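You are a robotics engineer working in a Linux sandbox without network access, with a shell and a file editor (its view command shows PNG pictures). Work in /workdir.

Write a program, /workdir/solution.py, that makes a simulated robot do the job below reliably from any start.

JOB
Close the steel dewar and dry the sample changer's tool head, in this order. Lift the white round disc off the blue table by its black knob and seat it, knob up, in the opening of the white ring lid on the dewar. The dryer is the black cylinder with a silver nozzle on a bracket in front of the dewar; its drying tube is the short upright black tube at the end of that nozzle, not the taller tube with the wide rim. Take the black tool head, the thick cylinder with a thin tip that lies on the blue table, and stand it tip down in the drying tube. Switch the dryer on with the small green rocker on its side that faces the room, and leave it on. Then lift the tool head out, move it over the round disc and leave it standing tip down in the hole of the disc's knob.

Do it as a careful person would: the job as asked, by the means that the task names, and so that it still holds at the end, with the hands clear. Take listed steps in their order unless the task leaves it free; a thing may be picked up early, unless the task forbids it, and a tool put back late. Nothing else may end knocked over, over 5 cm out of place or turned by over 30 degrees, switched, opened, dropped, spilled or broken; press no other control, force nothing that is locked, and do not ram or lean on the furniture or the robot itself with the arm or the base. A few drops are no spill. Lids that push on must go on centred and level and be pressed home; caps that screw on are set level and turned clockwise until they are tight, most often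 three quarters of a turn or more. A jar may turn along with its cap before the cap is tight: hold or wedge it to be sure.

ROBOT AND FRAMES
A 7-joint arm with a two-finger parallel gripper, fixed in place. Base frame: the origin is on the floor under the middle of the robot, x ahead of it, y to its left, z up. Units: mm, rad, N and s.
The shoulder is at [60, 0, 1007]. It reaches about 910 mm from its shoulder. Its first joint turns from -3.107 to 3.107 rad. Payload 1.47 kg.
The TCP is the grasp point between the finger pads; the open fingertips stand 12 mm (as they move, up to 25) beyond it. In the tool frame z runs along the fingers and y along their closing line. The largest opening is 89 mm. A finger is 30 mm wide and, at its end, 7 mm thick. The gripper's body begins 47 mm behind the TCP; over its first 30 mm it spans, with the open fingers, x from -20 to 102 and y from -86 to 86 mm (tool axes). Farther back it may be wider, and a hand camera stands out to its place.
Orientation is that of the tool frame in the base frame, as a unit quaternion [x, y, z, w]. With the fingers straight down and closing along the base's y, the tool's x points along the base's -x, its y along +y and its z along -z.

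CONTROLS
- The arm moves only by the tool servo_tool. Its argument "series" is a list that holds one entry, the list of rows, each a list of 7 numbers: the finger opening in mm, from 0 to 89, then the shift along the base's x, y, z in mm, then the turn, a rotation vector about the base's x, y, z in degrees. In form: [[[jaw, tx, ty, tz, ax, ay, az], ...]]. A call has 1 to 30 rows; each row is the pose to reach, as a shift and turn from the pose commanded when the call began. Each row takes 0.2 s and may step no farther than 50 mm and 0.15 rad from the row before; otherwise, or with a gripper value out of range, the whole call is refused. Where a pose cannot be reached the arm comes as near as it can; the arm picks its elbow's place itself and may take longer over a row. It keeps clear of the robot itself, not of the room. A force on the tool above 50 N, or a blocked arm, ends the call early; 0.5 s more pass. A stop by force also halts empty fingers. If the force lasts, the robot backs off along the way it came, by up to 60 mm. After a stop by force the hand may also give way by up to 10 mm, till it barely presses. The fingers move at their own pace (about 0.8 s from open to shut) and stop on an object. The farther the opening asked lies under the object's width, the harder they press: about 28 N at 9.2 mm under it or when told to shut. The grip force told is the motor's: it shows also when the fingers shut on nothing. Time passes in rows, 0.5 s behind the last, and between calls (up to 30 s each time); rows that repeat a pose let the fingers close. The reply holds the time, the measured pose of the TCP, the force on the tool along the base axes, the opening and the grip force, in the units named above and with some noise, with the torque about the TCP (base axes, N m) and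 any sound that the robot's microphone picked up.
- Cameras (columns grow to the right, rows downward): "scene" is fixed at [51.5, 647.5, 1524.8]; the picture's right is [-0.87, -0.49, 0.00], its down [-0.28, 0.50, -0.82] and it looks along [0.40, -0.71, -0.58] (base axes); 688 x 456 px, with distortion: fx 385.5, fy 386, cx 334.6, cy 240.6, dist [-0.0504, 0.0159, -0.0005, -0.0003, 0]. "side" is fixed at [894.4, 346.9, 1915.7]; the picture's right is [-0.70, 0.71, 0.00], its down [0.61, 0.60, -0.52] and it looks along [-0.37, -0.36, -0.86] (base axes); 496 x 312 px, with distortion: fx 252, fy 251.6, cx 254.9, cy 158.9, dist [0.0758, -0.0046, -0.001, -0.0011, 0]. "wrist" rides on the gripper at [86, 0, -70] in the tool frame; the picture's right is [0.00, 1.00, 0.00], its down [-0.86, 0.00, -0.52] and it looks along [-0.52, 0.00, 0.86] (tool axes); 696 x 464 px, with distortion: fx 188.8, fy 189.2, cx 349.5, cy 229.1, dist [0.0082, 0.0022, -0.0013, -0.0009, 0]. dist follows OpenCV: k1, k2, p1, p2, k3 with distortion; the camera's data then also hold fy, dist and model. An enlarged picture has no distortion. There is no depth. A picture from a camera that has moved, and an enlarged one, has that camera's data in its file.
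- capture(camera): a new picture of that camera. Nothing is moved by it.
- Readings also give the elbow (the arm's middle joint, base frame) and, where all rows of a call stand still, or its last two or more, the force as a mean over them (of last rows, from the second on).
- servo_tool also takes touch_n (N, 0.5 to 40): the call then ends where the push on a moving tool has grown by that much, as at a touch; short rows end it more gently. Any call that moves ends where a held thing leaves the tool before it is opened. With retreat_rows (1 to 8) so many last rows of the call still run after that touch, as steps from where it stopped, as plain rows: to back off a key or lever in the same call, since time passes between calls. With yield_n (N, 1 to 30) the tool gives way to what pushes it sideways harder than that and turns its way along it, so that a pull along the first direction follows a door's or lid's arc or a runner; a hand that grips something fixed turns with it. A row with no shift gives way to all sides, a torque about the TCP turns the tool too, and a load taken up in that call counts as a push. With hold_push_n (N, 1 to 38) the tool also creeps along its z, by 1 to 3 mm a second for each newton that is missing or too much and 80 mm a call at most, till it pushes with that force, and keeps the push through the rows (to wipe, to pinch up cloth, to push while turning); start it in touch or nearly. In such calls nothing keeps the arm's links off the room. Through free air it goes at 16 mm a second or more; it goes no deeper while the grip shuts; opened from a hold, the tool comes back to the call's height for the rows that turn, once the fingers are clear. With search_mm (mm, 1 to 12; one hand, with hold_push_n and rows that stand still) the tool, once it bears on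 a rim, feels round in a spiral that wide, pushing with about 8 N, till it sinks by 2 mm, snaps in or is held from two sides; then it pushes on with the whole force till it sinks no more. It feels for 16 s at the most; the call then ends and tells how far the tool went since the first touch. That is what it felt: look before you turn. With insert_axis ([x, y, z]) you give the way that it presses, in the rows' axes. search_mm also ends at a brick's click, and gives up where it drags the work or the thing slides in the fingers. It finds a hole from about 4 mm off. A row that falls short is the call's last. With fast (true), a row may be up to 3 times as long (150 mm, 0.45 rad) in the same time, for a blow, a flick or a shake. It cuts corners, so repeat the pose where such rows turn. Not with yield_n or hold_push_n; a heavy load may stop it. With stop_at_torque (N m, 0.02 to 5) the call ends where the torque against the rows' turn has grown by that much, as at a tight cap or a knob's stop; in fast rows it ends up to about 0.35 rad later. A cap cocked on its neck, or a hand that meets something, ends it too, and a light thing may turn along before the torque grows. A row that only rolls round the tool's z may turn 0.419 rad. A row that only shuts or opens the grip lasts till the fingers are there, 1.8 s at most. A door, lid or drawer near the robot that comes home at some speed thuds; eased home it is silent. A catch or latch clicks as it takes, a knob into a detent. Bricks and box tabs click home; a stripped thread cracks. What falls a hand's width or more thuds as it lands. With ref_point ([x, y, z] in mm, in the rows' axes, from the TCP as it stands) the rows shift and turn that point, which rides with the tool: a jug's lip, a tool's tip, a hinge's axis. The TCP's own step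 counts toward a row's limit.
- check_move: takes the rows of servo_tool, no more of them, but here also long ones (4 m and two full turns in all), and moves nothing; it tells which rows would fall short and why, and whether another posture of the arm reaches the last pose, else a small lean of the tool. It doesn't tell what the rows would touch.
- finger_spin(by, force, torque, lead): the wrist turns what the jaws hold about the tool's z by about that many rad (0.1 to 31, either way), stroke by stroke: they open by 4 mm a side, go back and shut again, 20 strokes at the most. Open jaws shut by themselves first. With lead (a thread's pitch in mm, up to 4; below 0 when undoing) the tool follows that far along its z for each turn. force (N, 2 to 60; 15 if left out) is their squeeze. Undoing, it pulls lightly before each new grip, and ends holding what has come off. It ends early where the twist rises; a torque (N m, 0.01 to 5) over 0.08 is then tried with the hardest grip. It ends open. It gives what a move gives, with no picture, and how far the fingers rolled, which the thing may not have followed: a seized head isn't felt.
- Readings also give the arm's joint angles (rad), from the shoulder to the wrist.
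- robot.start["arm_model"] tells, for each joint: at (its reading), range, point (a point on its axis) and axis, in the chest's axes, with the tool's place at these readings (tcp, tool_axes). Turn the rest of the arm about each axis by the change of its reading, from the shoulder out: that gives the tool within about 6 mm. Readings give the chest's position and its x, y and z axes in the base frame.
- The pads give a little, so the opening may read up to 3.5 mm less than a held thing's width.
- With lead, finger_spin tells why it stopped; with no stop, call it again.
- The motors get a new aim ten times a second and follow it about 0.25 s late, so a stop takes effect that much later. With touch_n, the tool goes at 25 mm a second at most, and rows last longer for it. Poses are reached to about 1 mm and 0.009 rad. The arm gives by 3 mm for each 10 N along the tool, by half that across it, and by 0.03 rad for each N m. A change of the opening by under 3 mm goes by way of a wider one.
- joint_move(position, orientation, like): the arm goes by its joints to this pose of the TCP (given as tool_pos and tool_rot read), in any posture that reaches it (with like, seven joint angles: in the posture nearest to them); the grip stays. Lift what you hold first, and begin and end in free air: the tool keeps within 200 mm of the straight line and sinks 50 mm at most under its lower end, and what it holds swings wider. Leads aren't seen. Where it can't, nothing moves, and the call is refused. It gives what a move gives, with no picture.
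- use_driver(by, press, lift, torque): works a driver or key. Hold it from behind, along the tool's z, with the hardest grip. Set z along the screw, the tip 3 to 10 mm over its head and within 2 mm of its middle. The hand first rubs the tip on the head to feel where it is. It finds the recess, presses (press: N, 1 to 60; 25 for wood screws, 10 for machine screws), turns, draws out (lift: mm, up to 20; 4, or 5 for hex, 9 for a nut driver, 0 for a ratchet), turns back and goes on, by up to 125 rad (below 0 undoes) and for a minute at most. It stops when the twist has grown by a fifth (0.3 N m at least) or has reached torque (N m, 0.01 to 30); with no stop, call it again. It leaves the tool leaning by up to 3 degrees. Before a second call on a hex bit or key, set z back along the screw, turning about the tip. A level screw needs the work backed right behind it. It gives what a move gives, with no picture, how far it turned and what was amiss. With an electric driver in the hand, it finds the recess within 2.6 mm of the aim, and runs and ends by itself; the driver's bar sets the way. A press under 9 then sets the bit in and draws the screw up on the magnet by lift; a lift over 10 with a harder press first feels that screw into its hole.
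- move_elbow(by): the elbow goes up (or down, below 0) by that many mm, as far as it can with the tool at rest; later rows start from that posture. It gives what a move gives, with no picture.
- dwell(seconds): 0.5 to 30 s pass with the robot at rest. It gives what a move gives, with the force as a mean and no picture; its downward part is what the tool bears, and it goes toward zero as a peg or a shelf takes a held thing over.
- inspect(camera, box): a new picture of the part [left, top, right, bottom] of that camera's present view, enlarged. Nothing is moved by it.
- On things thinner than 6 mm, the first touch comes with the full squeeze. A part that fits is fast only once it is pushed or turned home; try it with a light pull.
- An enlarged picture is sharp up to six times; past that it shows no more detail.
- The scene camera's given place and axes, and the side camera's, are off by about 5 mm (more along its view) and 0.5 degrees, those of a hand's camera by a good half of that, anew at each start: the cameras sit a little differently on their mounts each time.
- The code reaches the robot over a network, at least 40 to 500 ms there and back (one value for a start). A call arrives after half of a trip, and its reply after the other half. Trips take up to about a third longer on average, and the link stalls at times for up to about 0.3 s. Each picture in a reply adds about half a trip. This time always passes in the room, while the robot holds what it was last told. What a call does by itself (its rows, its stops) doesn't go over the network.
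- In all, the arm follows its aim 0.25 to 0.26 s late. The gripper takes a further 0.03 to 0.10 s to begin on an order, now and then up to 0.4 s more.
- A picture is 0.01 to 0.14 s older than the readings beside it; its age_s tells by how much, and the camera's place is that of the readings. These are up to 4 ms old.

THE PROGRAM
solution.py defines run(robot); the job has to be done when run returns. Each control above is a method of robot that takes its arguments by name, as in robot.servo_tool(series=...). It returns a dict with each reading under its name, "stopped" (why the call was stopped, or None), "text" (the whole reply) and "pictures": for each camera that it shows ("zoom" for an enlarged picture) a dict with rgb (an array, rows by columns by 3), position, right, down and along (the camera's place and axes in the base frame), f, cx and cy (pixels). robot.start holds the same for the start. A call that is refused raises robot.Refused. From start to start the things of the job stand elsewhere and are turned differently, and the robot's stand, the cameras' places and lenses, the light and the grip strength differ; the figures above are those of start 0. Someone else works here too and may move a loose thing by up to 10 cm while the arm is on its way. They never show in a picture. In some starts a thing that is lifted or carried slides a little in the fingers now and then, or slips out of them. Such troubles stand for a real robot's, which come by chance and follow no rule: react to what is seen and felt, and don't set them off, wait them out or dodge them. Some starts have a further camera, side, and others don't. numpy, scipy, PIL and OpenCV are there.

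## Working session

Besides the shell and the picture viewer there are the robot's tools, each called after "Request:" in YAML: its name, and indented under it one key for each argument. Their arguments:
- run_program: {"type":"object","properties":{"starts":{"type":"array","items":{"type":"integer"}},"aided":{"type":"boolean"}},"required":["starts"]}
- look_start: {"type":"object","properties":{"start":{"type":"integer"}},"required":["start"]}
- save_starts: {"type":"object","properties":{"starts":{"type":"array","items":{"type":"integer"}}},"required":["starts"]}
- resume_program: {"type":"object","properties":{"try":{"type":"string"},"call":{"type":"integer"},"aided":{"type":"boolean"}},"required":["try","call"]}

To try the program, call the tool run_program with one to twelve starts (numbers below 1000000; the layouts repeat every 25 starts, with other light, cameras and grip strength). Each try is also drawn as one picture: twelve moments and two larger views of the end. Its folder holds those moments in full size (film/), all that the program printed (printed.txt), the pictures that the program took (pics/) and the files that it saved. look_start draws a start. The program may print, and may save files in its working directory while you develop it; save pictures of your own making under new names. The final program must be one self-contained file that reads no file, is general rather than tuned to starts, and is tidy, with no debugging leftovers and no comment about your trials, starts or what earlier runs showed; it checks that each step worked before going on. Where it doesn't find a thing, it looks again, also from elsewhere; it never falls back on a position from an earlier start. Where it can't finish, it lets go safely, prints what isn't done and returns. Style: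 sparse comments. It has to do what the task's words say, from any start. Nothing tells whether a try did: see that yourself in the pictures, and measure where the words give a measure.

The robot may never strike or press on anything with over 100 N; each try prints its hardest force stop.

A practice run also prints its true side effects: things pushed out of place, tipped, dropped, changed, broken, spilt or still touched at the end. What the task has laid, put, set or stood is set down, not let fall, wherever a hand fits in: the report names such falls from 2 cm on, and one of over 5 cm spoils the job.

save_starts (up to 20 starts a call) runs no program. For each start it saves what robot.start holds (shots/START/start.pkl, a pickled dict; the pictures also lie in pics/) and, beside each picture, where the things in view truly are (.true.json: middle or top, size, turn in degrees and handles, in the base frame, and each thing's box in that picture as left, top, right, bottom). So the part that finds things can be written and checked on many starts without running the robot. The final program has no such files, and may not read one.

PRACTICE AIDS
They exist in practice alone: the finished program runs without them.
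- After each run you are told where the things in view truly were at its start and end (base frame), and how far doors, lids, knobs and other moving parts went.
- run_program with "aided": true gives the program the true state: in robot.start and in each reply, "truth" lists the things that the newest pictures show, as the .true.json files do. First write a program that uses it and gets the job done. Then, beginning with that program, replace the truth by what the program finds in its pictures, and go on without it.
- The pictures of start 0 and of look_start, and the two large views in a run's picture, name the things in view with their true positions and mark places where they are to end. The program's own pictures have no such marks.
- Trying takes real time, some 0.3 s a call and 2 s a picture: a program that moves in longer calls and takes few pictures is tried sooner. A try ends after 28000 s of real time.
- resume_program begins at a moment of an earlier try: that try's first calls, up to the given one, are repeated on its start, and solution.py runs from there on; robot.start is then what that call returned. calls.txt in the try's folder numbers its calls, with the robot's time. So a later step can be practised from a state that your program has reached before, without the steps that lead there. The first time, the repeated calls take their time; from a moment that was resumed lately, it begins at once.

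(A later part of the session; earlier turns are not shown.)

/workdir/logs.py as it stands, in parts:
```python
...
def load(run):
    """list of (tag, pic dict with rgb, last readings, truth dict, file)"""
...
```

```bash
cd /workdir && cat src/c_vision.py
```

```text
class Pose(NamedTuple):
    """Where a round thing is: a point on its axis, and the axis."""
    origin: np.ndarray
    axis: np.ndarray = UP

    def at(self, distance):
        return self.origin + distance * self.axis


class Picture:
    def __init__(self, data):
        self.rgb = np.asarray(data["rgb"], np.float32)
        self.eye = np.array(data["position"], float)
        self.axes = Rotation.from_matrix([data["right"], data["down"], data["along"]]).as_matrix()
        self.focal = np.array([data["f"], data.get("fy", data["f"])])
        self.middle = np.array([data["cx"], data["cy"]])
        self.dist = np.array(data.get("dist", np.zeros(5)), float)

    def remount(self, error):
        """Corrects the camera's place by a shift and a turn, both in its own axes."""
        self.eye = self.eye + error[:3] @ self.axes
        self.axes = turn(error[3:]).T @ self.axes
        return self

    def project(self, points):
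        local = (points - self.eye) @ self.axes.T
        xy = np.clip(local[..., :2] / np.maximum(local[..., 2:], 1e-3), -2.2, 2.2)
        k1, k2, p1, p2, _ = self.dist
        square = (xy * xy).sum(-1, keepdims=True)
        xy = xy * (1 + square * (k1 + square * k2) + 2 * xy @ [[p2], [p1]]) + square * [p2, p1]
        return self.middle + self.focal * xy

    def shades(self, points, tone):
        """A mix of the colour channels at points in the room; nan outside the picture."""
        pixels = self.project(points).astype(np.float32)
        return cv2.remap(self.rgb @ np.float32(tone), pixels, None, cv2.INTER_LINEAR, borderValue=np.nan)


class Shape:
    """The edges by which a round thing is known, as samples along its rims and walls."""

    def __init__(self, *edges, tone=(0.33, 0.34, 0.33)):
        self.level, self.radius, self.phase, self.light, self.cap, self.is_wall = np.vstack(edges).T
        self.tone = tone

    @staticmethod
    def ring(level, radius, light, count):
        """A whole circle; light is 1 where its outside is the lighter side, else -1."""
        return [[level, radius, phase, light, 0, 0] for phase in np.arange(count) * 360 / count]

    @staticmethod
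    def end(level, radius, cap, phases):
        """The outline of a dark cylinder's end that faces along (1) or against (-1) the axis."""
        return [[level, radius, side * phase, 1, cap, 0] for phase in phases for side in (1, -1)]

    @staticmethod
    def wall(first, last, radius, count):
        """Both sides of a dark cylinder."""
        return [[level, radius, side, 1, 0, 1] for level in np.linspace(first, last, count) for side in (1, -1)]

    def outline(self, pose, eye):
        """Edge points and, square to the line of sight, their directions toward the lighter side."""
        origin, axis = pose.origin[..., None, :], pose.axis[..., None, :]
        height = dot(eye - origin, axis)
        toward = eye - origin - height[..., None] * axis + 1e-6
        grazing = np.arccos(np.minimum(self.radius / np.linalg.norm(toward, axis=-1), 1))
        phase = np.radians(np.where(self.cap * (height - self.level) > 0, 180 - self.phase, self.phase))
        phase = np.where(self.is_wall, self.phase * grazing, phase)[..., None]
        radial = np.cos(phase) * unit(toward) + np.sin(phase) * np.cross(axis, unit(toward))
        points = origin + self.level[:, None] * axis + self.radius[:, None] * radial
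        across = unit(np.cross(np.where(self.is_wall[:, None], axis, np.cross(axis, radial)), points - eye))
        return points, across * (self.light * np.sign(dot(across, radial + self.cap[:, None] * axis)))[..., None]

    def match(self, picture, poses, reach):
        """For many poses, how well the shades this far to either side of the edges agree: -1 to 1."""
        origins, axes = np.broadcast_arrays(*poses)
        scores = []
        for k in range(0, len(origins), 4000):
            points, across = self.outline(Pose(origins[k:k + 4000], axes[k:k + 4000]), picture.eye)
            light, dark = (picture.shades(points + side * reach * across, self.tone) for side in (1, -1))
            scores.append(np.nan_to_num(np.tanh(8 * (light - dark) / (abs(light + dark) + 20))).mean(-1))
        return np.concatenate(scores)

    def search(self, picture, poses, reach, count=4):
        """The best few poses, well apart from each other."""
        origins, axes = np.broadcast_arrays(*poses)
        scores, found = self.match(picture, poses, reach), []
        for _ in range(count):
            k = scores.argmax()
            if scores[k] > 0.2:
                found.append(Pose(origins[k], axes[k]))
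            scores[(np.linalg.norm(origins - origins[k], axis=1) < 3 * reach) & (axes @ axes[k] > 0.998)] = 0
        return found

    def edges(self, picture, pose, reach):
        """Model points, the planes of sight of the edges seen near them, and each point's gap to its plane."""
        points, across = self.outline(pose, picture.eye)
        pixel = norm(points.mean(0) - picture.eye) / picture.focal[0]
        steps = np.arange(-reach - 2 * pixel, reach + 2 * pixel, pixel / 4)
        shades = picture.shades(points[:, None] + steps[:, None] * across[:, None], self.tone)
        seen = np.isfinite(shades).all(1)
        points, across, shades = points[seen], across[seen], shades[seen]
        slope = gaussian_filter1d(shades, 4, order=1)
        peak = (slope > np.roll(slope, 1, 1)) & (slope >= np.roll(slope, -1, 1)) & (abs(steps) < reach + pixel)
        strength = peak * 14 * slope / (abs(shades) + 25)
        best = (np.sqrt(np.maximum(strength, 0)) / (1 + (steps / (reach + pixel)) ** 2)).argmax(1)
        clear = strength[np.arange(len(best)), best] > 0.06
        return points[clear], across[clear], -steps[best[clear]], max(pixel, 0.4), seen.sum()

    def fit(self, pictures, pose, slack, reach=6.0, mount_slack=(1e-6, 1e-6)):
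        """Refines a pose. slack is how far it may be off: sideways, in height, in tilt and in heading.
        Returns the pose, the share of the edges that agree with it, and the camera's mounting error."""
        stiffness = 1 / np.repeat([*slack, *mount_slack], [2, 1, 2, 1, 3, 3]) ** 2
        total = np.zeros(12)
        for window in np.r_[reach, np.geomspace(reach, 1.0, 5), 1.0]:
            views = [copy(picture).remount(total[6:]) for picture in pictures]
            rows, gaps, pixels, seen = [], [], [], 0
            for view in views:
                points, across, gap, pixel, count = self.edges(view, pose, window)
                spin = np.radians(np.cross(points - pose.origin, across))
                pan = np.radians(np.cross(across, points - view.eye))
                rows.append(np.hstack([across, spin, -across @ view.axes.T, pan @ view.axes.T]))
                gaps.append(gap)
                pixels.append(np.full(len(gap), pixel))
                seen += max(count, 0.7 * len(self.level))
            rows, gaps, pixels = np.vstack(rows), np.concatenate(gaps), np.concatenate(pixels)
            step = np.zeros(12)
            for scale in np.geomspace(window / 2, window / 8, 6):
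                weights = 1 / (1 + ((gaps + rows @ step) / (scale + pixels / 3)) ** 2) ** 2 / pixels ** 2
                step = -np.linalg.solve(rows.T * weights @ rows + np.diag(stiffness),
                                        rows.T * weights @ gaps + stiffness * total)
            total += step
            pose = Pose(pose.origin + step[:3], turn(step[3:6]) @ pose.axis)
        return pose, (abs(gaps + rows @ step) < 0.8 * pixels + 0.2).sum() / seen, total[6:]

    def best(self, picture, poses, reach, slack):
        """The best fitting pose near any of these and its quality, or (None, 0)."""
        fits = [self.fit([picture], pose, slack, reach + 1)[:2] for pose in self.search(picture, poses, reach)]
        return max(fits, key=lambda fit: fit[1], default=(None, 0.0))


def grid(centre, half, step):
    """Points of a level circular patch."""
    ticks = np.arange(-half, half + step / 2, step)
    offsets = np.stack(np.meshgrid(ticks, ticks, [0.0]), -1).reshape(-1, 3)
    return centre + offsets[np.linalg.norm(offsets, axis=1) <= half + step / 2]


def combine(origins, axes):
    return Pose(np.repeat(origins, len(axes), 0), np.tile(axes, (len(origins), 1)))


def around(pose, half, step, spread=0):
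    """Poses shifted up to half sideways and turned up to spread about the vertical."""
    axes = [turn(k * UP) @ pose.axis for k in np.arange(-spread, spread + 0.1, 0.75 * step)]
    return combine(grid(pose.origin, half, step), axes)


class Thing(NamedTuple):
    name: str
    sketch: Shape  # a few edges, for searching wide pictures
    shape: Shape
    step: float  # of that search
    span: tuple  # levels along the axis, and the radius round them, that a close-up has to show
    slack: tuple
    quality: float


# Origins: the seat in the lid, the underside of the disc, the tube's mouth, the shoulder behind the tool's tip.
ring, end, wall = Shape.ring, Shape.end, Shape.wall
KNOB_EDGES = ring(11.9, 35.8, 1, 32) + ring(31, 21.4, -1, 24) + ring(31, 10.5, 1, 16)
HEAD_EDGES = end(-139.5, 28, -1, (10, 30, 50)) + wall(-136, -109, 28, 8)
BODY_EDGES = end(-106, 28, 1, (50, 56, 62, 68)) + end(-95.6, 19.6, 1, (56, 63, 70)) + wall(-78, -5, 14.55, 14)
TIP_EDGES = end(-0.2, 14.55, 1, (34, 41, 48, 55)) + wall(18, 43, 5.7, 6) + end(45, 5.7, 1, (5, 20, 35, 50))
NOT_BLACK, BLUE = (-0.5, 0, 1.5), (-1, 0, 1.15)

LID = Thing("ring lid", Shape(ring(-2.3, 84.6, 1, 16), ring(9.8, 157.2, -1, 20)),
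            Shape(ring(-2.3, 84.6, 1, 60), ring(9.8, 157.2, -1, 60)), 10, ([5], 170), (20, 10, 0.01, 0.01), 0.6)
DISC = Thing("disc", Shape(ring(11.9, 35.8, 1, 12), ring(6.6, 95, -1, 20)),
             Shape(KNOB_EDGES, ring(6.6, 95, -1, 48)), 10, ([10], 110), (20, 5, 3, 0.01), 0.5)
TUBE = Thing("drying tube", Shape(ring(0, 14.5, 1, 12), ring(0, 19.8, 1, 12)),
             Shape(ring(0, 14.5, 1, 36), ring(0, 19.8, 1, 24)), 3, ([0], 60), (5, 0.5, 0.01, 0.01), 0.65)
TOOL = Thing("tool head",
             Shape(wall(-130, -112, 28, 2), end(-106, 28, 1, [50]), wall(-82, -8, 14.55, 6), end(0, 14.55, 1, [45]),
                   wall(22, 36, 5.7, 2), end(45, 5.7, 1, [10]), tone=BLUE),
             Shape(HEAD_EDGES, BODY_EDGES, TIP_EDGES, tone=NOT_BLACK), 8, ([-130, 40], 45), (10, 1, 0.3, 10), 0.6)
STANDING_TOOL = Shape(HEAD_EDGES, BODY_EDGES, tone=NOT_BLACK)
HELD_TOOL = Shape(BODY_EDGES, TIP_EDGES, tone=NOT_BLACK)


def green_patch(picture):
    """The line of sight to the largest green patch and its height as an angle, or None."""
    red, green, blue = cv2.split(cv2.GaussianBlur(picture.rgb, (0, 0), 1))
    mask = (green > 1.45 * red + 8) & (green > 1.15 * blue + 2)
    boxes = cv2.connectedComponentsWithStats(mask.astype(np.uint8))[2][1:]
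    if not len(boxes) or boxes[:, 4].max() < 40:
        return None
    box = boxes[boxes[:, 4].argmax()]
    middle = box[:2] + (box[2:4] - 1) / 2
    return unit(np.r_[(middle - picture.middle) / picture.focal, 1] @ picture.axes), box[3] / picture.focal[1]


class Eye:
    """The wrist camera."""

    def __init__(self, robot, arm):
        self.robot, self.arm = robot, arm
        self.lens = Picture(robot.start["pictures"]["wrist"])
        self.place, self.axes = (self.lens.eye - arm.pos) @ arm.rot, self.lens.axes @ arm.rot
        self.error = np.zeros(6)

    def face(self, target, side, tilt, distance):
        """Takes the camera to where it sees the target above the fingers."""
        rot = aim(self.arm.radial(target) + side, tilt)
        pos = target - rot @ (distance * unit(self.axes[2] - 0.14 * self.axes[1]) + self.place)
        self.arm.go(self.arm.within_reach(at_height(pos, max(pos[2], CLEAR - 45)), rot), rot)

    def wide(self):
        return Picture(self.robot.capture(camera="wrist")["pictures"]["wrist"]).remount(self.error)

    def zoom(self, pose, levels, radius):
        """A close-up of everything within the radius of these levels on a pose's axis."""
        lens = self.lens
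        lens.eye, lens.axes = self.arm.pos + self.arm.rot @ self.place, self.axes @ self.arm.rot.T
        offsets = radius * np.vstack([lens.axes[:2], -lens.axes[:2]])
        pixels = lens.project(np.vstack([pose.at(level) + offsets for level in levels]))
        corner = np.array(lens.rgb.shape[1::-1]) - 1
        box = np.r_[np.clip(pixels.min(0), 0, corner - 40), np.clip(pixels.max(0), 40, corner)]
        reply = self.robot.inspect(camera="wrist", box=box.astype(int).tolist())
        return Picture(reply["pictures"]["zoom"]).remount(self.error)

    def measure(self, thing, rough, half=18):
        """The thing's pose from a close-up, or None if it is not near the rough pose."""
        step = 0.3 * thing.step
        poses = around(rough, half, step, 12 * (thing is TOOL))
        pose, quality = thing.shape.best(self.zoom(rough, *thing.span), poses, step, thing.slack)
        return pose if quality > thing.quality else None

    def locate(self, thing, hints):
        """Searches round the hinted poses, then all round the robot, each time from another side."""
        sweep = [hints[-1]._replace(origin=at_height(self.arm.model.shoulder + 560 * heading(k), hints[-1].origin[2]))
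                 for k in (45, 0, 90, -45, -90)]
        for hint, (side, tilt) in zip(hints + hints[-1:] + sweep, cycle([(0, 35), (-25, 42), (25, 28)])):
            self.face(hint.origin, side, tilt, 320)
            poses = around(hint, 240, thing.step, 180 * (thing is TOOL))
            for rough in thing.sketch.search(self.wide(), poses, 0.85 * thing.step):
                pose = self.measure(thing, rough)
                if pose:
                    return pose
        raise Trouble(f"the {thing.name} is not to be found")

    def calibrate(self, lid):
        """Views the lid from four sides, which gives its place and the camera's true mounting."""
        self.error, pictures = np.zeros(6), []
        for side, tilt in ((0, 35), (-70, 35), (0, 8), (70, 35)):
            self.face(lid.origin, side, tilt, 270)
            pictures.append(self.zoom(lid, *LID.span))
        lid, quality, error = LID.shape.fit(pictures, lid, (20, 0.1, 0.01, 0.01), 8, (5, 0.5))
        if quality < LID.quality:
            raise Trouble("the views of the ring lid do not agree")
        self.error = error
        return Pose(at_height(lid.origin, SEAT))

    def held_tool(self):
        self.arm.rest(0.6)
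        pos, rot = self.arm.pos, self.arm.rot
        slant, x, z = np.mgrid[6:62:1.5, -18:31:3, -12:43:3].reshape(3, -1)
        axes = np.c_[np.sin(np.radians(slant)), 0 * slant, np.cos(np.radians(slant))] @ rot.T
        poses = Pose(pos + np.c_[x, 0 * x, z] @ rot.T - HEAD * axes, axes)
        picture = self.zoom(Pose(pos, rot @ turn([0, SLANT, 0])[:, 2]), [15, 190], 35)
        pose, quality = HELD_TOOL.best(picture, poses, 2.5, (20, 20, 10, 10))
        if quality < 0.65:
            raise Trouble("the tool head is not seen in the fingers")
        return pose

    def standing_tool(self, hole):
        """The pose of the tool head if it stands in the hole, else None."""
        poses = combine(grid(hole, 8, 4), unit(grid(-140 * UP, 28, 3.5)))
        pose, quality = STANDING_TOOL.best(self.zoom(Pose(hole), [0, 130], 45), poses, 2.5, (4, 2, 10, 10))
        return pose if quality > 0.6 and norm(pose.origin - hole) < 14 else None
```

```bash
cd /workdir && ls runs | tail -30; ls runs/031_start24; cat runs/031_start24/printed.txt | head -30; cat sh.py; cat runs/031_start24/calls.txt | sed -n 50,110p | cut -c1-200
```

```text
025_start6
025_start9
026_start2
026_start3
026_start9
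027_start14
027_start15
027_start8
028_start10
028_start11
028_start13
028_start17
029_start14
029_start19
029_start8
030_start10
030_start11
030_start12
030_start13
030_start14
030_start15
030_start16
030_start17
031_start18
031_start19
031_start20
031_start21
031_start22
031_start23
031_start24
calls.txt
film
film.png
log.pkl
pics
printed.txt
solution.py
trace.txt
seat disc: a move was stopped: stopped in row 9: the held thing left the tool; the commanded pose is now the measured one
stand tool in tube: a move was stopped: the held thing left the tool; the commanded pose is now the measured one
stand tool in tube: the tool head is not to be found
stand tool in tube: the tool head is not to be found
stand tool in tube: the tool head is not to be found
stand tool in tube: the tool head is not to be found
stand tool in tube: the tool head is not to be found
Not done: stand tool in tube, switch on, stand tool in knob, clear hand
import re,sys
run,a,b=sys.argv[1],int(sys.argv[2]),int(sys.argv[3]); on=False
for l in open('runs/'+run+'/trace.txt'):
    m=re.match(r'#(\d+)',l)
    if m: on=a<=int(m.group(1))<=b
    if on:
        l=l.rstrip().replace('stopped in row','STOP').replace('the force on the tool changed by as much as was asked; the commanded po','touch').replace(', ',' ')
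        if 'q' not in sys.argv[4:]: l=re.sub(r' q=\[.*?\]','',l)
        if 't' not in sys.argv[4:]: l=l.split('| tool head')[0]
        print(l[:175])
50 102.3 s servo_tool
51 104.8 s servo_tool
52 107.0 s servo_tool
53 116.2 s servo_tool
54 117.4 s servo_tool
55 119.4 s servo_tool
56 120.7 s servo_tool
57 123.7 s servo_tool
58 127.5 s joint_move
59 127.8 s inspect
60 131.0 s joint_move
61 131.4 s capture
62 132.4 s inspect
63 136.2 s joint_move
64 136.5 s inspect
65 139.2 s joint_move
66 141.2 s joint_move
67 141.5 s capture
68 147.4 s inspect
69 150.0 s joint_move
70 153.2 s servo_tool
71 153.5 s inspect
72 158.0 s servo_tool
73 158.3 s inspect
74 160.7 s servo_tool
75 164.3 s servo_tool
76 165.9 s dwell
77 170.5 s servo_tool
78 173.7 s joint_move
79 176.9 s joint_move
80 178.8 s dwell
81 181.4 s servo_tool
82 183.3 s servo_tool
83 187.2 s joint_move
84 189.9 s joint_move
85 190.2 s capture
86 195.3 s inspect
87 196.3 s inspect
88 197.3 s inspect
89 198.1 s inspect
90 202.0 s joint_move
91 202.4 s capture
92 208.4 s inspect
93 209.3 s inspect
94 210.2 s inspect
95 211.2 s inspect
96 215.3 s joint_move
97 215.7 s capture
98 221.6 s inspect
99 222.6 s inspect
100 223.4 s inspect
101 224.4 s inspect
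102 227.4 s joint_move
103 227.7 s capture
104 233.9 s inspect
105 235.0 s inspect
106 236.1 s inspect
107 237.0 s inspect
108 240.7 s joint_move
109 241.0 s capture
110 247.5 s inspect
```

```bash
cd /workdir && awk '/^#7[2-9] |^#8[0-3] /,0' runs/031_start24/trace.txt | head -24 | cut -c1-420
```

```text
#72 servo t=158 p=[537.5, 431.3, 832.8] F=[0.2, 0.0, -0.3] o=88.7 q=[0.74, 0.55, -0.12, 1.85, -1.84, 0.01, 1.95]  
#73 inspect measure-head | round disc [632.0, -168.0, 1023.0] t0 y-108.0 | tool head [602.0, 472.0, 825.0] t83 y-90.0
      BEST measure q=0.74 [642.8, 496.3, 815.3] tilt 83.0 az 32
#74 servo t=161 p=[537.5, 431.3, 833.1] F=[0.4, 0.0, -0.1] o=56.1 q=[0.74, 0.55, -0.12, 1.85, -1.84, 0.01, 1.94]  
#75 servo t=164 p=[537.6, 433.2, 893.5] F=[-0.4, -0.2, -3.7] o=56.1 q=[0.68, 0.4, -0.03, 1.98, -1.26, 0.05, 1.33]  
#76 dwell t=166 p=[537.6, 433.1, 893.5] F=[0.1, 0.2, -3.6] o=56.1 q=[0.68, 0.4, -0.03, 1.98, -1.26, 0.05, 1.33]  
>> insert_tool
#77 servo t=170 p=[537.4, 433.6, 1258.8] F=[-0.2, 0.0, -4.1] o=56.1 q=[0.39, 0.13, 0.43, 1.39, -0.27, 0.92, 0.33]  
#78 joint t=174 p=[696.9, -99.6, 1258.0] F=[0.1, -0.2, -5.2] o=56.1 q=[-0.22, 0.15, 0.14, 1.33, -0.27, 0.99, -1.17]  
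#79 joint t=177 p=[383.8, -553.4, 1262.1] F=[-0.7, -0.1, -0.9] o=0.0 q=[-0.92, 0.18, -0.04, 1.26, -0.3, 1.07, -2.65] the held thing left the tool; the commanded pose is now the measured one ['heard: thud']
!! stand_tool after call 79: a move was stopped: the held thing left the tool; the commanded pose is now the measured one
>> recover
#80 dwell t=179 p=[384.0, -553.3, 1262.1] F=[0.0, -0.2, 0.8] o=0.0 q=[-0.92, 0.18, -0.04, 1.26, -0.3, 1.07, -2.65]  
#81 servo t=181 p=[383.2, -554.2, 1261.2] F=[0.5, 0.7, -0.2] o=88.9 q=[-0.92, 0.18, -0.04, 1.26, -0.3, 1.07, -2.65]  
#82 servo t=183 p=[376.3, -523.3, 1298.7] F=[0.1, -0.2, -0.6] o=88.9 q=[-0.9, 0.13, -0.03, 1.22, -0.31, 1.18, -2.65]  
>> stand_tool
>> take_tool
>> locate-head
#83 joint t=187 p=[702.6, -96.8, 1206.3] F=[-0.5, -0.4, 0.1] o=88.9 q=[-0.15, 0.17, 0.04, 1.41, -0.16, 0.94, -1.32]  
#84 joint t=190 p=[567.9, 433.1, 1114.6] F=[0.4, -0.3, 0.3] o=88.9 q=[0.65, 0.21, 0.06, 1.61, -0.02, 0.72, 0.01]  
#85 capture locate-head | round disc [632.0, -168.0, 1023.0] t0 y-108.0 | tool head [441.0, -528.0, 888.0] t28 y-62.0
#86 inspect measure-head | round disc [632.0, -168.0, 1023.0] t0 y-108.0 | tool head [441.0, -528.0, 888.0] t28 y-62.0
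      BEST measure q=0.15 [678.4, 274.6, 815.9] tilt 83.0 az 50
#87 inspect measure-head | round disc [632.0, -168.0, 1023.0] t0 y-108.0 | tool head [441.0, -528.0, 888.0] t28 y-62.0
```

View /workdir/runs/031_start24/film.png

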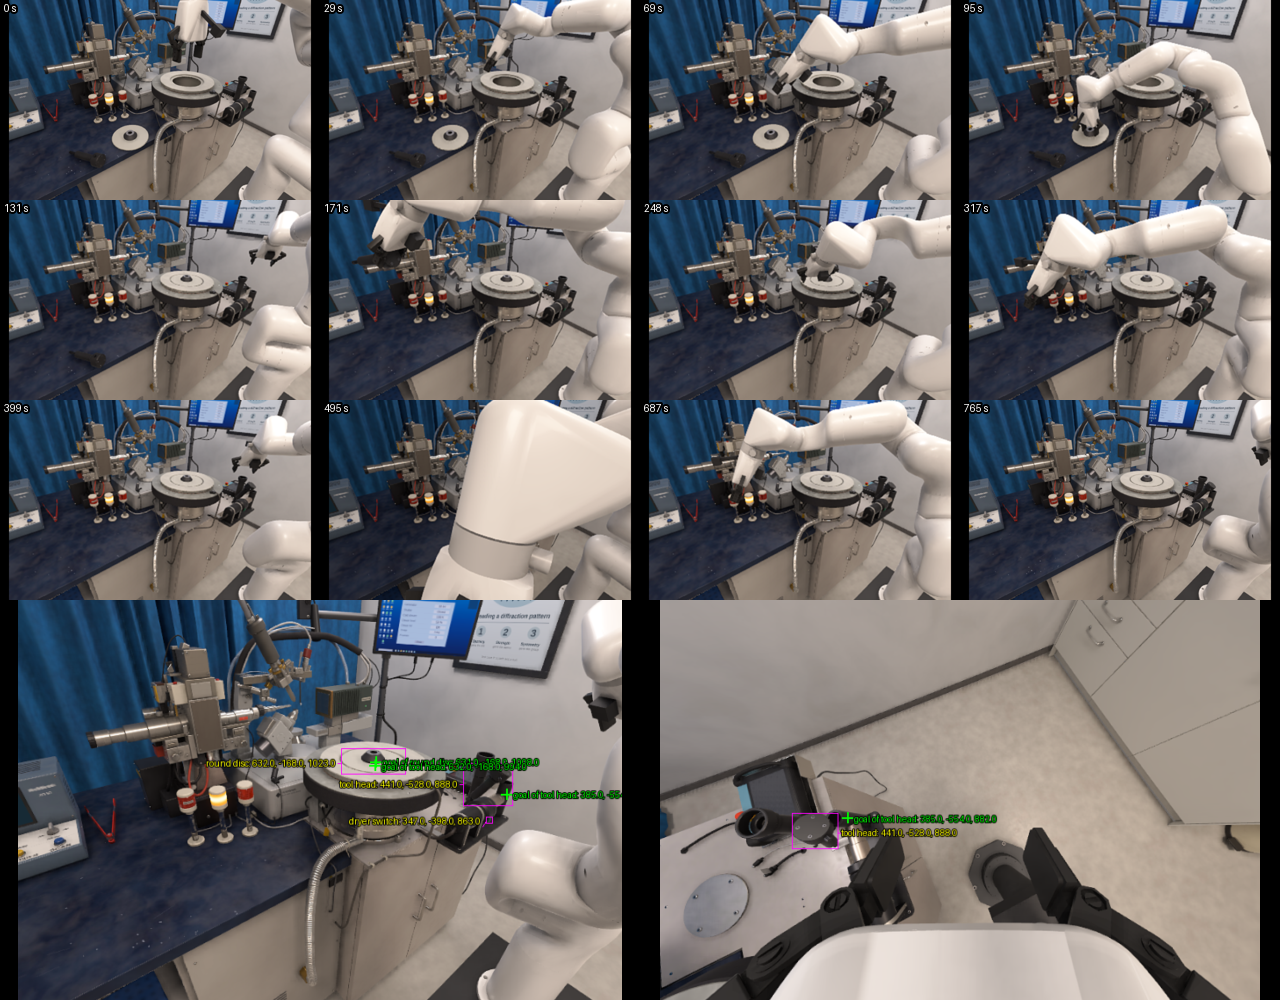

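```bash
cd /workdir && cat src/dev_spy.py src/dev_wrap.py; ls src; cat slide.py; python3 slide.py 030 031
```

```text
import pickle as _pickle
_TRACE = []
def trace(*a): _TRACE.append(' '.join(str(x) for x in a))
class Spy:
    def __init__(self, robot):
        self.r = robot; self.Refused = robot.Refused; self.start = dict(robot.start); self.n = 0; self.log = []
        if 'arm_model' not in self.start: self.start.update(ARMSTART)
        self.truth = {t['name']: t for t in robot.start.get('truth', [])}
        self.tag = 'start'; self.last = robot.start
        self._keep('start', {}, robot.start)
    def _keep(self, name, kw, o):
        self.log.append(dict(call=name, tag=self.tag, kw={k: v for k, v in kw.items() if k != 'series'}, out={k: v for k, v in o.items() if k != 'pictures'},
                             pics={k: {**{a: b for a, b in p.items() if a != 'rgb'}, 'png': cv2.imencode('.jpg', p['rgb'], [1, 98, cv2.IMWRITE_JPEG_SAMPLING_FACTOR, cv2.IMWRITE_JPEG_SAMPLING_FACTOR_444])[1] if SAVE_PICS else None} for k, p in o.get('pictures', {}).items()}, last={k: v for k, v in self.last.items() if k not in ('pictures', 'truth')}))
    def save(self):
        _pickle.dump(self.log, open('log.pkl', 'wb')); open('trace.txt', 'w').write('\n'.join(_TRACE) + '\n')
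    def __getattr__(self, name):
        def call(**kw):
            self.n += 1
            try: o = getattr(self.r, name)(**kw)
            except self.r.Refused as e:
                trace('#%d %s REFUSED %s' % (self.n, name, e)); raise
            self.truth.update({t['name']: t for t in o.get('truth', [])})
            if 'tool_pos' in o:
                self.last = o
                extra = [l for l in o['text'].splitlines() if l.startswith(('heard', 'out of'))]
                trace('#%d %s t=%.0f p=%s F=%s o=%s q=%s %s %s' % (self.n, name[:5], o['t'], o['tool_pos'], o['ft_force'], o['opening'], np.round(o['joint angles'], 2).tolist(), (o['stopped'] or '')[:90], extra or ''))
            else:
                trace('#%d %s %s' % (self.n, name, self.tag), *['| %s %s t%s y%s' % (t['name'], t.get('centre'), t.get('tilt'), t.get('yaw')) for t in o.get('truth', []) if t['name'] in ('round disc', 'tool head')])
            self._keep(name, kw, o)
            return o
        return call
SAVE_PICS = False

import sys as _sys, time as _time, traceback as _tb
def _r(v): return np.round(np.asarray(v, float), 1).tolist()
def _instrument():
    best = Shape.best
    def traced(self, picture, poses, reach, slack):
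        pose, q = best(self, picture, poses, reach, slack)
        trace('      BEST %s q=%.2f' % (_sys._getframe(1).f_code.co_name, q), *([] if pose is None else [_r(pose.origin), 'tilt %.1f az %.0f' % (min(angle(pose.axis, UP), angle(pose.axis, -UP)), bearing(pose.axis))]))
        return pose, q
    Shape.best = traced
    def wrap_method(cls, name):
        f = getattr(cls, name)
        def g(self, *a, **k):
            old = self.robot.tag; self.robot.tag = name + ('-' + a[0].name.split()[-1] if a and isinstance(a[0], Thing) else '')
            if name not in ('measure', 'held_tool', 'held_disc', 'standing_tool'): trace('>>', self.robot.tag)
            try:
                out = f(self, *a, **k)
                if name == 'calibrate': trace('      CAL', _r(out.origin), np.round(self.error, 2).tolist(), self.robot.truth.get('ring lid seat', {}).get('top'))
                if name == 'find_rocker': trace('      ROCKER', _r(out), self.robot.truth.get('dryer switch', {}).get('centre'))
                return out
            except Exception as e:
                if cls is Job and name in ('find_lid', 'find_tube', 'seat_disc', 'stand_tool', 'switch_on', 'clear_hand', 'put_back'): trace('!! %s after call %d: %s' % (name, self.robot.n, e))
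                raise
            finally: self.robot.tag = old
        g.__name__ = name
        setattr(cls, name, g)
    for n in ('locate', 'measure', 'calibrate', 'held_tool', 'standing_tool'): wrap_method(Eye, n)
    for n in ('find_lid', 'find_tube', 'seat_disc', 'take_disc', 'carry_disc', 'lay_disc', 'stand_tool', 'take_tool', 'insert_tool', 'switch_on', 'find_rocker', 'clear_hand', 'recover', 'put_back'): wrap_method(Job, n)
_instrument()
_run = run
def run(robot):
    robot = Spy(robot)
    try: _run(robot)
    finally: robot.save()
a_base.py
aided_main.py
b_arm.py
c_vision.py
d_job.py
dev_spy.py
dev_wrap.py
exp10.py
exp11.py
exp2.py
exp3.py
exp4.py
exp5.py
exp6.py
exp7.py
exp8.py
exp9.py
exp_main.py
import sys,glob,re,pickle,numpy as np
from scipy.spatial.transform import Rotation as R
for run in sorted(sum([glob.glob('runs/'+a+'*') for a in sys.argv[1:]],[])):
    L=pickle.load(open(run+'/log.pkl','rb'))
    g=max(e['out'].get('gripper_force',0) for e in L)
    out=[]
    for e in L:
        if e['tag'] in('held_tool',) and e['call']=='inspect':
            t={t['name']:t for t in e['out'].get('truth',[])}.get('tool head')
            if t:
                p=np.array(e['last']['tool_pos']);r=R.from_quat(e['last']['tool_rot']).as_matrix()
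                c=(np.array(t['centre'])-p)@r
                out.append('(%.0f,%.0f)'%(c[0],c[2]))
    d=[]
    for e in L:
        if e['tag'] in('held_disc',) and e['call']=='inspect':
            t={t['name']:t for t in e['out'].get('truth',[])}.get('round disc')
            if t:
                p=np.array(e['last']['tool_pos']);r=R.from_quat(e['last']['tool_rot']).as_matrix()
                c=(np.array(t['centre'])-p)@r
                d.append('(%.1f,%.1f,%.1f) o%.1f'%(*c,e['last']['opening']))
    print(run[5:],'grip',g,'tool',*out,'| disc',*d, '| lost',sum('left the tool' in (e['out'].get('stopped') or '') for e in L))
030_start10 grip 20.8 tool | disc | lost 1
030_start11 grip 28.5 tool (34,80) (35,79) (49,62) | disc | lost 0
030_start12 grip 28.2 tool (40,73) (40,72) (54,66) (54,67) | disc | lost 0
030_start13 grip 28.5 tool (49,60) (49,61) (50,61) | disc | lost 0
030_start14 grip 28.3 tool (50,65) (51,65) (49,60) | disc | lost 0
030_start15 grip 28.5 tool (46,65) (46,65) (49,60) | disc | lost 0
030_start16 grip 27.1 tool (50,61) (49,61) (51,61) | disc | lost 0
030_start17 grip 28.0 tool (51,59) (51,59) (50,61) | disc | lost 0
031_start18 grip 21.3 tool (32,74) (32,73) (48,62) | disc | lost 0
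031_start19 grip 24.5 tool (41,69) (41,69) (52,65) (52,66) | disc | lost 0
031_start20 grip 28.2 tool (50,60) (50,60) (49,61) | disc | lost 0
031_start21 grip 28.3 tool (39,68) (39,69) (49,61) | disc | lost 0
031_start22 grip 28.4 tool (51,59) (52,59) (50,64) | disc | lost 1
031_start23 grip 28.3 tool (46,66) (45,66) (48,61) | disc | lost 0
031_start24 grip 28.4 tool | disc | lost 2
```

```bash
cd /workdir && grep -n '!!' runs/031_start23/trace.txt; python3 sh.py 031_start23 15 50 q
```

```text
49:!! seat_disc after call 35: the arm fell short of a pose
#15 inspect measure-disc | round disc [684.0 252.0 815.0] t0 y-8.0 
      BEST measure q=1.00 [683.2 251.4 800.4] tilt 0.3 az 25
#16 joint t=35 p=[543.8 195.4 1160.5] F=[0.0 0.4 -0.9] o=88.8 q=[0.31 0.23 0.09 1.19 -0.02 1.72 -1.16]
#17 servo t=38 p=[684.1 252.4 912.8] F=[0.1 0.2 -0.7] o=88.8 q=[0.37 0.8 0.03 1.04 -0.02 1.31 -1.16]
#18 servo t=39 p=[684.2 252.4 913.2] F=[0.1 0.1 0.8] o=80.0 q=[0.37 0.79 0.03 1.04 -0.02 1.3 -1.16]
#19 inspect measure-disc | round disc [684.0 252.0 815.0] t0 y-8.0 
      BEST measure q=0.95 [683.6 252.0 800.2] tilt 0.1 az 41
#20 servo t=42 p=[685.3 252.1 867.9] F=[0.4 -0.3 -0.4] o=80.0 q=[0.37 0.82 0.03 1.12 -0.02 1.2 -1.16]
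#21 servo t=43 p=[684.2 252.9 851.8] F=[-0.2 0.6 -0.3] o=80.0 q=[0.37 0.83 0.03 1.15 -0.02 1.16 -1.16]
#22 servo t=46 p=[683.7 252.1 823.7] F=[0.4 0.2 0.9] o=80.0 q=[0.36 0.86 0.03 1.18 -0.03 1.1 -1.16] STOP 13: touch
#23 inspect measure-disc | round disc [684.0 252.0 815.0] t0 y-8.0 
      BEST measure q=0.71 [683.7 252.5 800.1] tilt 0.6 az 85
#24 servo t=48 p=[683.9 252.1 823.6] F=[-1.0 -0.4 3.0] o=80.5 q=[0.36 0.86 0.03 1.18 -0.03 1.1 -1.16]
#25 servo t=49 p=[684.5 252.4 826.6] F=[-2.5 -0.6 5.4] o=70.3 q=[0.36 0.86 0.03 1.17 -0.03 1.1 -1.16]
#26 servo t=51 p=[683.9 252.2 845.6] F=[-0.3 0.3 -3.4] o=70.3 q=[0.36 0.84 0.04 1.16 -0.03 1.14 -1.16]
#27 dwell t=52 p=[684.0 252.2 845.5] F=[0.2 -0.6 -2.9] o=70.3 q=[0.36 0.84 0.04 1.16 -0.03 1.14 -1.16]
>> carry_disc
#28 servo t=57 p=[684.0 192.1 1080.1] F=[-0.1 0.0 -2.4] o=70.3 q=[0.28 0.73 0.04 0.69 -0.03 1.66 -1.24]
#29 servo t=62 p=[677.6 -169.3 1078.0] F=[0.0 -0.6 -3.5] o=70.3 q=[-0.25 0.68 -0.03 0.76 0.02 1.66 -1.83]
>> lay_disc
#30 servo t=64 p=[678.3 -168.4 1048.5] F=[-0.6 0.1 -2.7] o=70.3 q=[-0.25 0.69 -0.03 0.83 0.02 1.63 -1.82]
#31 servo t=67 p=[678.3 -168.1 1034.6] F=[-0.1 1.1 -3.3] o=70.3 q=[-0.25 0.66 -0.03 0.91 0.02 1.57 -1.83] STOP 10: touch
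#32 servo t=68 p=[677.7 -168.7 1034.8] F=[-0.8 -0.3 0.1] o=81.8 q=[-0.25 0.66 -0.03 0.92 0.02 1.57 -1.83]
#33 servo t=72 p=[630.1 -153.9 1093.9] F=[26.0 -5.1 18.8] o=88.7 q=[-0.25 0.36 -0.03 1.22 0.01 1.49 -1.82]
#34 joint t=74 p=[629.4 -154.2 1094.6] F=[26.0 -5.5 17.9] o=88.7 q=[-0.25 0.36 -0.03 1.22 0.01 1.49 -1.82]
#35 servo t=75 p=[629.4 -153.9 1093.2] F=[-0.6 0.0 -1.1] o=88.7 q=[-0.25 0.35 -0.02 1.24 0.01 1.47 -1.83] STOP 1: the force on the tool passed its limit at 60 N (the readings 
!! seat_disc after call 35: the arm fell short of a pose
>> recover
#36 dwell t=76 p=[628.8 -154.4 1094.0] F=[0.8 1.0 0.5] o=88.7 q=[-0.25 0.37 -0.02 1.22 0.01 1.49 -1.83]
#37 servo t=78 p=[628.8 -154.4 1094.0] F=[-0.6 -0.9 -0.2] o=88.7 q=[-0.25 0.37 -0.02 1.22 0.01 1.49 -1.83]
#38 servo t=79 p=[625.6 -153.8 1144.3] F=[-0.3 0.4 -0.2] o=88.7 q=[-0.26 0.43 -0.02 0.97 0.01 1.68 -1.83]
>> seat_disc
>> take_disc
>> locate-disc
#39 joint t=83 p=[585.3 -143.7 1213.4] F=[0.4 0.1 0.4] o=88.7 q=[-0.27 -0.19 0.0 1.79 0.0 0.93 -0.0]
#40 capture locate-disc | round disc [677.0 -168.0 1023.0] t0 y-8.0 
#41 inspect measure-disc | round disc [677.0 -168.0 1023.0] t0 y-8.0 
      BEST measure q=0.94 [676.2 -168.5 1008.1] tilt 0.5 az -2
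#42 joint t=87 p=[618.8 -152.9 1121.0] F=[0.1 0.1 -0.2] o=88.7 q=[-0.28 0.44 0.01 1.01 -0.0 1.69 -0.38]
#43 servo t=88 p=[618.6 -153.0 1121.3] F=[0.4 -0.8 -0.1] o=79.9 q=[-0.28 0.44 0.01 1.01 -0.0 1.69 -0.38]
#44 inspect measure-disc | round disc [677.0 -168.0 1023.0] t0 y-8.0 
      BEST measure q=0.95 [677.1 -168.4 1007.6] tilt 0.2 az -66
#45 servo t=91 p=[619.2 -153.3 1076.7] F=[0.1 -0.4 0.3] o=79.9 q=[-0.28 0.38 0.01 1.23 -0.0 1.53 -0.38]
#46 servo t=93 p=[677.1 -168.2 1059.6] F=[-0.6 0.2 0.3] o=79.9 q=[-0.27 0.7 0.01 0.78 -0.0 1.66 -0.38]
#47 servo t=96 p=[677.4 -168.7 1031.8] F=[-0.6 0.2 1.3] o=79.9 q=[-0.27 0.65 0.01 0.94 -0.0 1.55 -0.38] STOP 12: touch
#48 inspect measure-disc | round disc [677.0 -168.0 1023.0] t0 y-8.0 
      BEST measure q=0.69 [677.1 -168.6 1008.1] tilt 0.7 az 2
#49 servo t=98 p=[677.5 -168.7 1031.7] F=[0.9 1.6 3.0] o=79.9 q=[-0.27 0.65 0.01 0.95 -0.0 1.54 -0.38]
#50 servo t=100 p=[676.8 -168.0 1034.6] F=[1.2 1.5 5.3] o=70.8 q=[-0.27 0.65 0.01 0.94 -0.0 1.55 -0.38]
```

```bash
cd /workdir && python3 - <<'E'
import pickle
L=pickle.load(open('runs/031_start23/log.pkl','rb'))
for i in (31,32,33,34,35):
    print(i,L[i]['call'],L[i]['kw']); print(L[i]['out']['text'][:700]); print()
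E
ls runs/031_start23/film; cat src/exp11.py | head -40
```

```text
31 servo_tool {'touch_n': 4}
t: 67.2
tool_pos: [678.3, -168.1, 1034.6]
tool_rot: [0.713, 0.701, -0.001, 0.001]
ft_force: [-0.1, 1.1, -3.3]
ft_torque: [-0.08, -0.3, 0.08]
opening: 70.3
gripper_force: 27.6
joint angles: [-0.25, 0.665, -0.028, 0.909, 0.016, 1.567, -1.826]
elbow: [276.3, -56.0, 1206.6]
joints allow a turn about the tool's z of: [5.061, -1.222]
chest position: [0.0, 0.0, 1006.9]
chest axes: [[1.0, 0.0, 0.0], [0.0, 1.0, 0.0], [0.0, 0.0, 1.0]]
stopped in row 10: the force on the tool changed by as much as was asked; the commanded pose now lies on the row's line, as far along as the tool got

32 servo_tool {}
t: 68.4
tool_pos: [677.7, -168.7, 1034.8]
tool_rot: [0.713, 0.701, -0.001, 0.001]
ft_force: [-0.8, -0.3, 0.1]
mean force: [-0.37, 0.26, -0.44]
ft_torque: [-0.05, 0.0, 0.01]
opening: 81.8
gripper_force: 0.0
joint angles: [-0.251, 0.661, -0.028, 0.915, 0.016, 1.566, -1.826]
elbow: [271.6, -56.1, 1204.7]
joints allow a turn about the tool's z of: [5.061, -1.222]
chest position: [0.0, 0.0, 1006.9]
chest axes: [[1.0, 0.0, 0.0], [0.0, 1.0, 0.0], [0.0, 0.0, 1.0]]

33 servo_tool {}
t: 72.2
tool_pos: [630.1, -153.9, 1093.9]
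tool_rot: [0.715, 0.699, 0.019, 0.029]
ft_force: [26.0, -5.1, 18.8]
ft_torque: [-0.17, -1.03, -0.01]
opening: 88.7
gripper_force: 20.2
joint angles: [-0.246, 0.365, -0.026, 1.218, 0.012, 1.489, -1.819]
elbow: [208.9, -39.8, 1265.7]
joints allow a turn about the tool's z of: [5.061, -1.222]
chest position: [0.4, -0.1, 1006.9]
chest axes: [[1.0, 0.0, -0.0004], [0.0, 1.0, 0.0001], [0.0004, -0.0001, 1.0]]

34 joint_move {'position': [619.8195107929238, -152.89338843554594, 1074.8], 'orientation': [0.7130812959018632, 0.7010799276678908, -0.0010001140194977047, 0.0010001140194977047], 'like': [-0.26508350592223257, 0.38467900499093177, -0.00012559494264328258, 1.228938472021346, -0.002728235669714212, 1.527108446588174, -1.8192718524257434]}
t: 73.6
tool_pos: [629.4, -154.2, 1094.6]
tool_rot: [0.713, 0.7, 0.018, 0.03]
ft_force: [26.0, -5.5, 17.9]
ft_torque: [-0.21, -1.04, -0.03]
opening: 88.7
gripper_force: 20.3
joint angles: [-0.246, 0.363, -0.026, 1.22, 0.012, 1.489, -1.822]
elbow: [206.5, -40.1, 1260.3]
chest position: [0.4, -0.1, 1006.9]
chest axes: [[1.0, 0.0, -0.0005], [0.0, 1.0, 0.0001], [0.0005, -0.0001, 1.0]]

35 servo_tool {}
t: 74.7
tool_pos: [629.4, -153.9, 1093.2]
tool_rot: [0.711, 0.702, 0.02, 0.033]
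ft_force: [-0.6, 0.0, -1.1]
ft_torque: [0.04, -0.05, 0.01]
opening: 88.7
gripper_force: 0.1
joint angles: [-0.25, 0.353, -0.023, 1.241, 0.01, 1.471, -1.827]
elbow: [205.2, -38.9, 1265.6]
joints allow a turn about the tool's z of: [5.061, -1.222]
chest position: [0.1, 0.0, 1006.9]
chest axes: [[1.0, 0.0, -0.0001], [0.0, 1.0, 0.0], [0.0001, 0.0, 1.0]]
stops so far: 1, the hardest at 60 N
stopped in row 1: the force on the tool passed its limit at 60 N (the readings are from after the stop); the commanded pose is now the measured one

00_0s.png
01_22s.png
02_35s.png
03_57s.png
04_78s.png
05_96s.png
06_108s.png
07_146s.png
08_179s.png
09_215s.png
10_243s.png
11_284s.png

def _run(robot):
    job = Job(robot); arm = job.arm; T = robot.truth
    job.find_lid()
    job.attempt(job.seat_disc)
    def look():
        robot.inspect(camera='wrist', box=[300, 150, 400, 250]); return np.array(T['round disc']['centre'], float)
    res = {3: [], 12: [], 42: []}; rng = np.random.default_rng(1)
    for k in range(36):
        mode = list(res)[k % len(res)]
        try:
            c = look()
            if c[2] > 1024 or norm((c - job.lid)[:2]) > 6:
                job.attempt(job.seat_disc); c = look()
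            rot = aim(arm.radial(c) + 90 + rng.uniform(-15, 15), 0)
            g = at_height(c, SEAT + 8) - rot @ [0, 0, fingertip(80)]
            arm.jaw = 80; arm.move(g + 35 * UP, rot); arm.move(g + 8 * UP, step=10); arm.feel(-14 * UP, 3, step=3); arm.line(arm.commanded[0] - 2 * UP)
            arm.grip(0)
            s = arm.line(at_height(arm.pos, 1075), step=4); p, r = arm.commanded; n = 0
            good = lambda: not s and 69 < arm.opening
            if good():
                x = np.arange(1, 2016 // mode + 1) * mode; x = 42 - abs((x + 42) % 168 - 84)
                while good() and n < len(x):
                    s = arm._rows([(p + d * r[:, 0], r) for d in x[n:n + 30]])
                    n += int(s.split('row ')[1].split(':')[0]) if s else len(x[n:n + 30])
                res[mode].append((n * mode, not good()))
            else: res[mode].append((0, False))
            if not s and arm.opening > 50:
                if good(): arm.move(p)
                arm.feel(-65 * UP, 3, step=3)
                if good() and arm.pos[2] > 1037: arm.settle()
            arm.grip(82); arm.move(at_height(arm.pos, 1085))
        except Trouble as e:
            print(mode, str(e)[:50]); arm.grip(OPEN); arm.line(at_height(arm.pos, 1090))
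    for m in res: print(m, 'events', sum(e for _, e in res[m]), 'in mm', sum(d for d, _ in res[m]), [d for d, e in res[m] if e], 'first', sum(d == 0 for d, _ in res[m]))
```

```bash
cd /workdir && python3 - <<'E'
import pickle
L=pickle.load(open('runs/031_start24/log.pkl','rb'))
for i in (76,77,78,79):
    o=L[i]['out']; print(i,L[i]['call'],L[i]['kw']); print(o['tool_pos'],o['tool_rot'],o['ft_force'],o['ft_torque'],o['opening'],o['gripper_force'],o.get('mean force'))
kw=L[79]['kw']
open('solution.py','w').write('''
import numpy as np
from scipy.spatial.transform import Rotation as R
def look(robot,last):
    o=robot.capture(camera='wrist')
    t={t['name']:t for t in o['truth']}.get('tool head')
    r=R.from_quat(last['tool_rot']).as_matrix()
    print(last['t'],last['opening'],last['ft_force'],last['ft_torque'],last.get('stopped'), t and (t['centre'],t['tilt'],np.round((np.array(t['centre'])-last['tool_pos'])@r,1)))
def run(robot):
    look(robot,robot.start)
    o=robot.joint_move(**%r)
    look(robot,o)
'''%kw)
E
```

```text
76 dwell {'seconds': 0.8}
[537.6, 433.1, 893.5] [0.895, 0.257, 0.351, -0.102] [0.1, 0.2, -3.6] [-0.08, 0.12, 0.0] 56.1 27.9 [0.0, 0.16, -4.18]
77 servo_tool {}
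[537.4, 433.6, 1258.8] [0.895, 0.257, 0.35, -0.101] [-0.2, 0.0, -4.1] [-0.09, 0.13, 0.0] 56.1 28.4 None
78 joint_move {'position': [696.9420113315199, -99.57220849971995, 1257.5796610947452], 'orientation': [0.7849403500850902, 0.5109728395488125, 0.19429628309632638, 0.29158936610698244], 'like': [-0.27577104662887486, 0.15390810245831543, 0.20962252740235374, 1.3267333123876148, -0.29214192505528236, 0.9921642513028646, -1.1593702075006191]}
[696.9, -99.6, 1258.0] [0.785, 0.512, 0.195, 0.291] [0.1, -0.2, -5.2] [-0.04, 0.14, 0.0] 56.1 27.9 None
79 joint_move {'position': [384.4821660818781, -553.5960898460293, 1260.0], 'orientation': [0.6017022289675494, 0.721787121812915, -0.21900170123581517, 0.2627090278165746], 'like': [-0.9455420932577497, 0.17881620491663083, -0.00975494519529252, 1.2654666247752295, -0.31228385011056475, 1.068328502605729, -2.6447404150012384]}
[383.8, -553.4, 1262.1] [0.602, 0.722, -0.218, 0.264] [-0.7, -0.1, -0.9] [-0.02, 0.03, 0.01] 0.0 21.4 None
```

Request:
resume_program:
  try: "031_start24"
  call: 78
  aided: true

```text
start 24: the program ran to its end; ended at 183 s after 3 calls; force stops 0; side effects: none; picture: runs/032_start24/film.png
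truly, at the start (base frame, mm): round disc middle [612.0, 239.0, 815.0], turned -111.0 degrees; ring lid seat top [629.0, -168.0, 1008.0], turned -90.0 degrees; tool head middle [602.0, 472.0, 825.0], turned -90.0 degrees; drying tube top [385.0, -554.0, 882.0], turned -90.0 degrees; dryer switch middle [347.0, -398.0, 863.0], turned to 12.0 degrees (shut 12.0, open -12.0); disc port top [612.0, 239.0, 786.0], turned -111.0 degrees; ring lid middle [629.0, -168.0, 1005.0], turned -90.0 degrees
truly, at the end (base frame, mm): round disc middle [626.0, -168.0, 1023.0], turned -108.0 degrees; ring lid seat top [626.0, -168.0, 1008.0], turned -89.0 degrees; tool head middle [458.0, -514.0, 865.0], turned -28.0 degrees; drying tube top [385.0, -554.0, 882.0], turned -90.0 degrees; dryer switch middle [347.0, -398.0, 863.0], turned to 12.0 degrees (shut 12.0, open -12.0); disc port top [626.0, -168.0, 994.0], turned -108.0 degrees
truly, parts that move: dryer switch turns from 12 (shut) to -12 (open) degrees: 12 at the start, 12 to 12 on the way, 12 at the end; cream cable tag turns from -70 (shut) to 70 (open) degrees: -0 at the start, -0 to -0 on the way, -0 at the end; yellow cable tag turns from -70 (shut) to 70 (open) degrees: 0 at the start, 0 to 0 on the way, 0 at the end; right mirror knob turns from -150 (shut) to 150 (open) degrees: 40 at the start, 40 to 40 on the way, 40 at the end; goniometer turntable turns from -16 (shut) to 16 (open) degrees: 0 at the start, 0 to 0 on the way, 0 at the end; left mirror knob turns from -150 (shut) to 150 (open) degrees: 0 at the start, 0 to 0 on the way, 0 at the end; red stop button slides from 0 (shut) to 5 (open) mm: 0 at the start, 0 to 0 on the way, 0 at the end
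178.5 56.0 [0.3, 0.5, -4.2] [0.01, 0.1, -0.02] None ([755.0, -77.0, 1206.0], 49, array([43.5, -1.6, 68.2]))
182.3 0.2 [0.8, 0.3, 0.4] [0.02, 0.01, 0.05] the held thing left the tool; the commanded pose is now the measured one ([458.0, -514.0, 865.0], 47, array([275.3,  80.3, 286.4]))
```

```bash
cd /workdir && cat > solution.py <<'E'
import numpy as np
from scipy.spatial.transform import Rotation as R, Slerp
def look(robot,last):
    o=robot.inspect(camera='wrist',box=[250,100,450,300])
    t={t['name']:t for t in o['truth']}.get('tool head')
    r=R.from_quat(last['tool_rot']).as_matrix()
    print(last['t'],last['tool_pos'],last['opening'],last['gripper_force'],last['ft_force'],(last.get('stopped')or'')[:40], t and (t['tilt'],np.round((np.array(t['centre'])-last['tool_pos'])@r,0)))
def run(robot):
    o=robot.start
    look(robot,o)
    p0=np.array(o['tool_pos']); r0=R.from_quat(o['tool_rot'])
    p1=np.array([384.5,-553.6,1260.0]); r1=R.from_quat([0.6017022289675494, 0.721787121812915, -0.21900170123581517, 0.2627090278165746])
    s=Slerp([0,1],R.concatenate([r0,r1])); N=12
    for k in range(N):
        rows=[]
        for j in range(1,4):
            f=(k+j/3)/N
            rows.append([0,*((p1-p0)*j/3/N),*(s(f)*s(k/N).inv()).as_rotvec(degrees=True)])
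        o=robot.servo_tool(series=[np.array(rows).tolist()])
        look(robot,o)
        if o['stopped']: break
E
```

```text
(no output)
```

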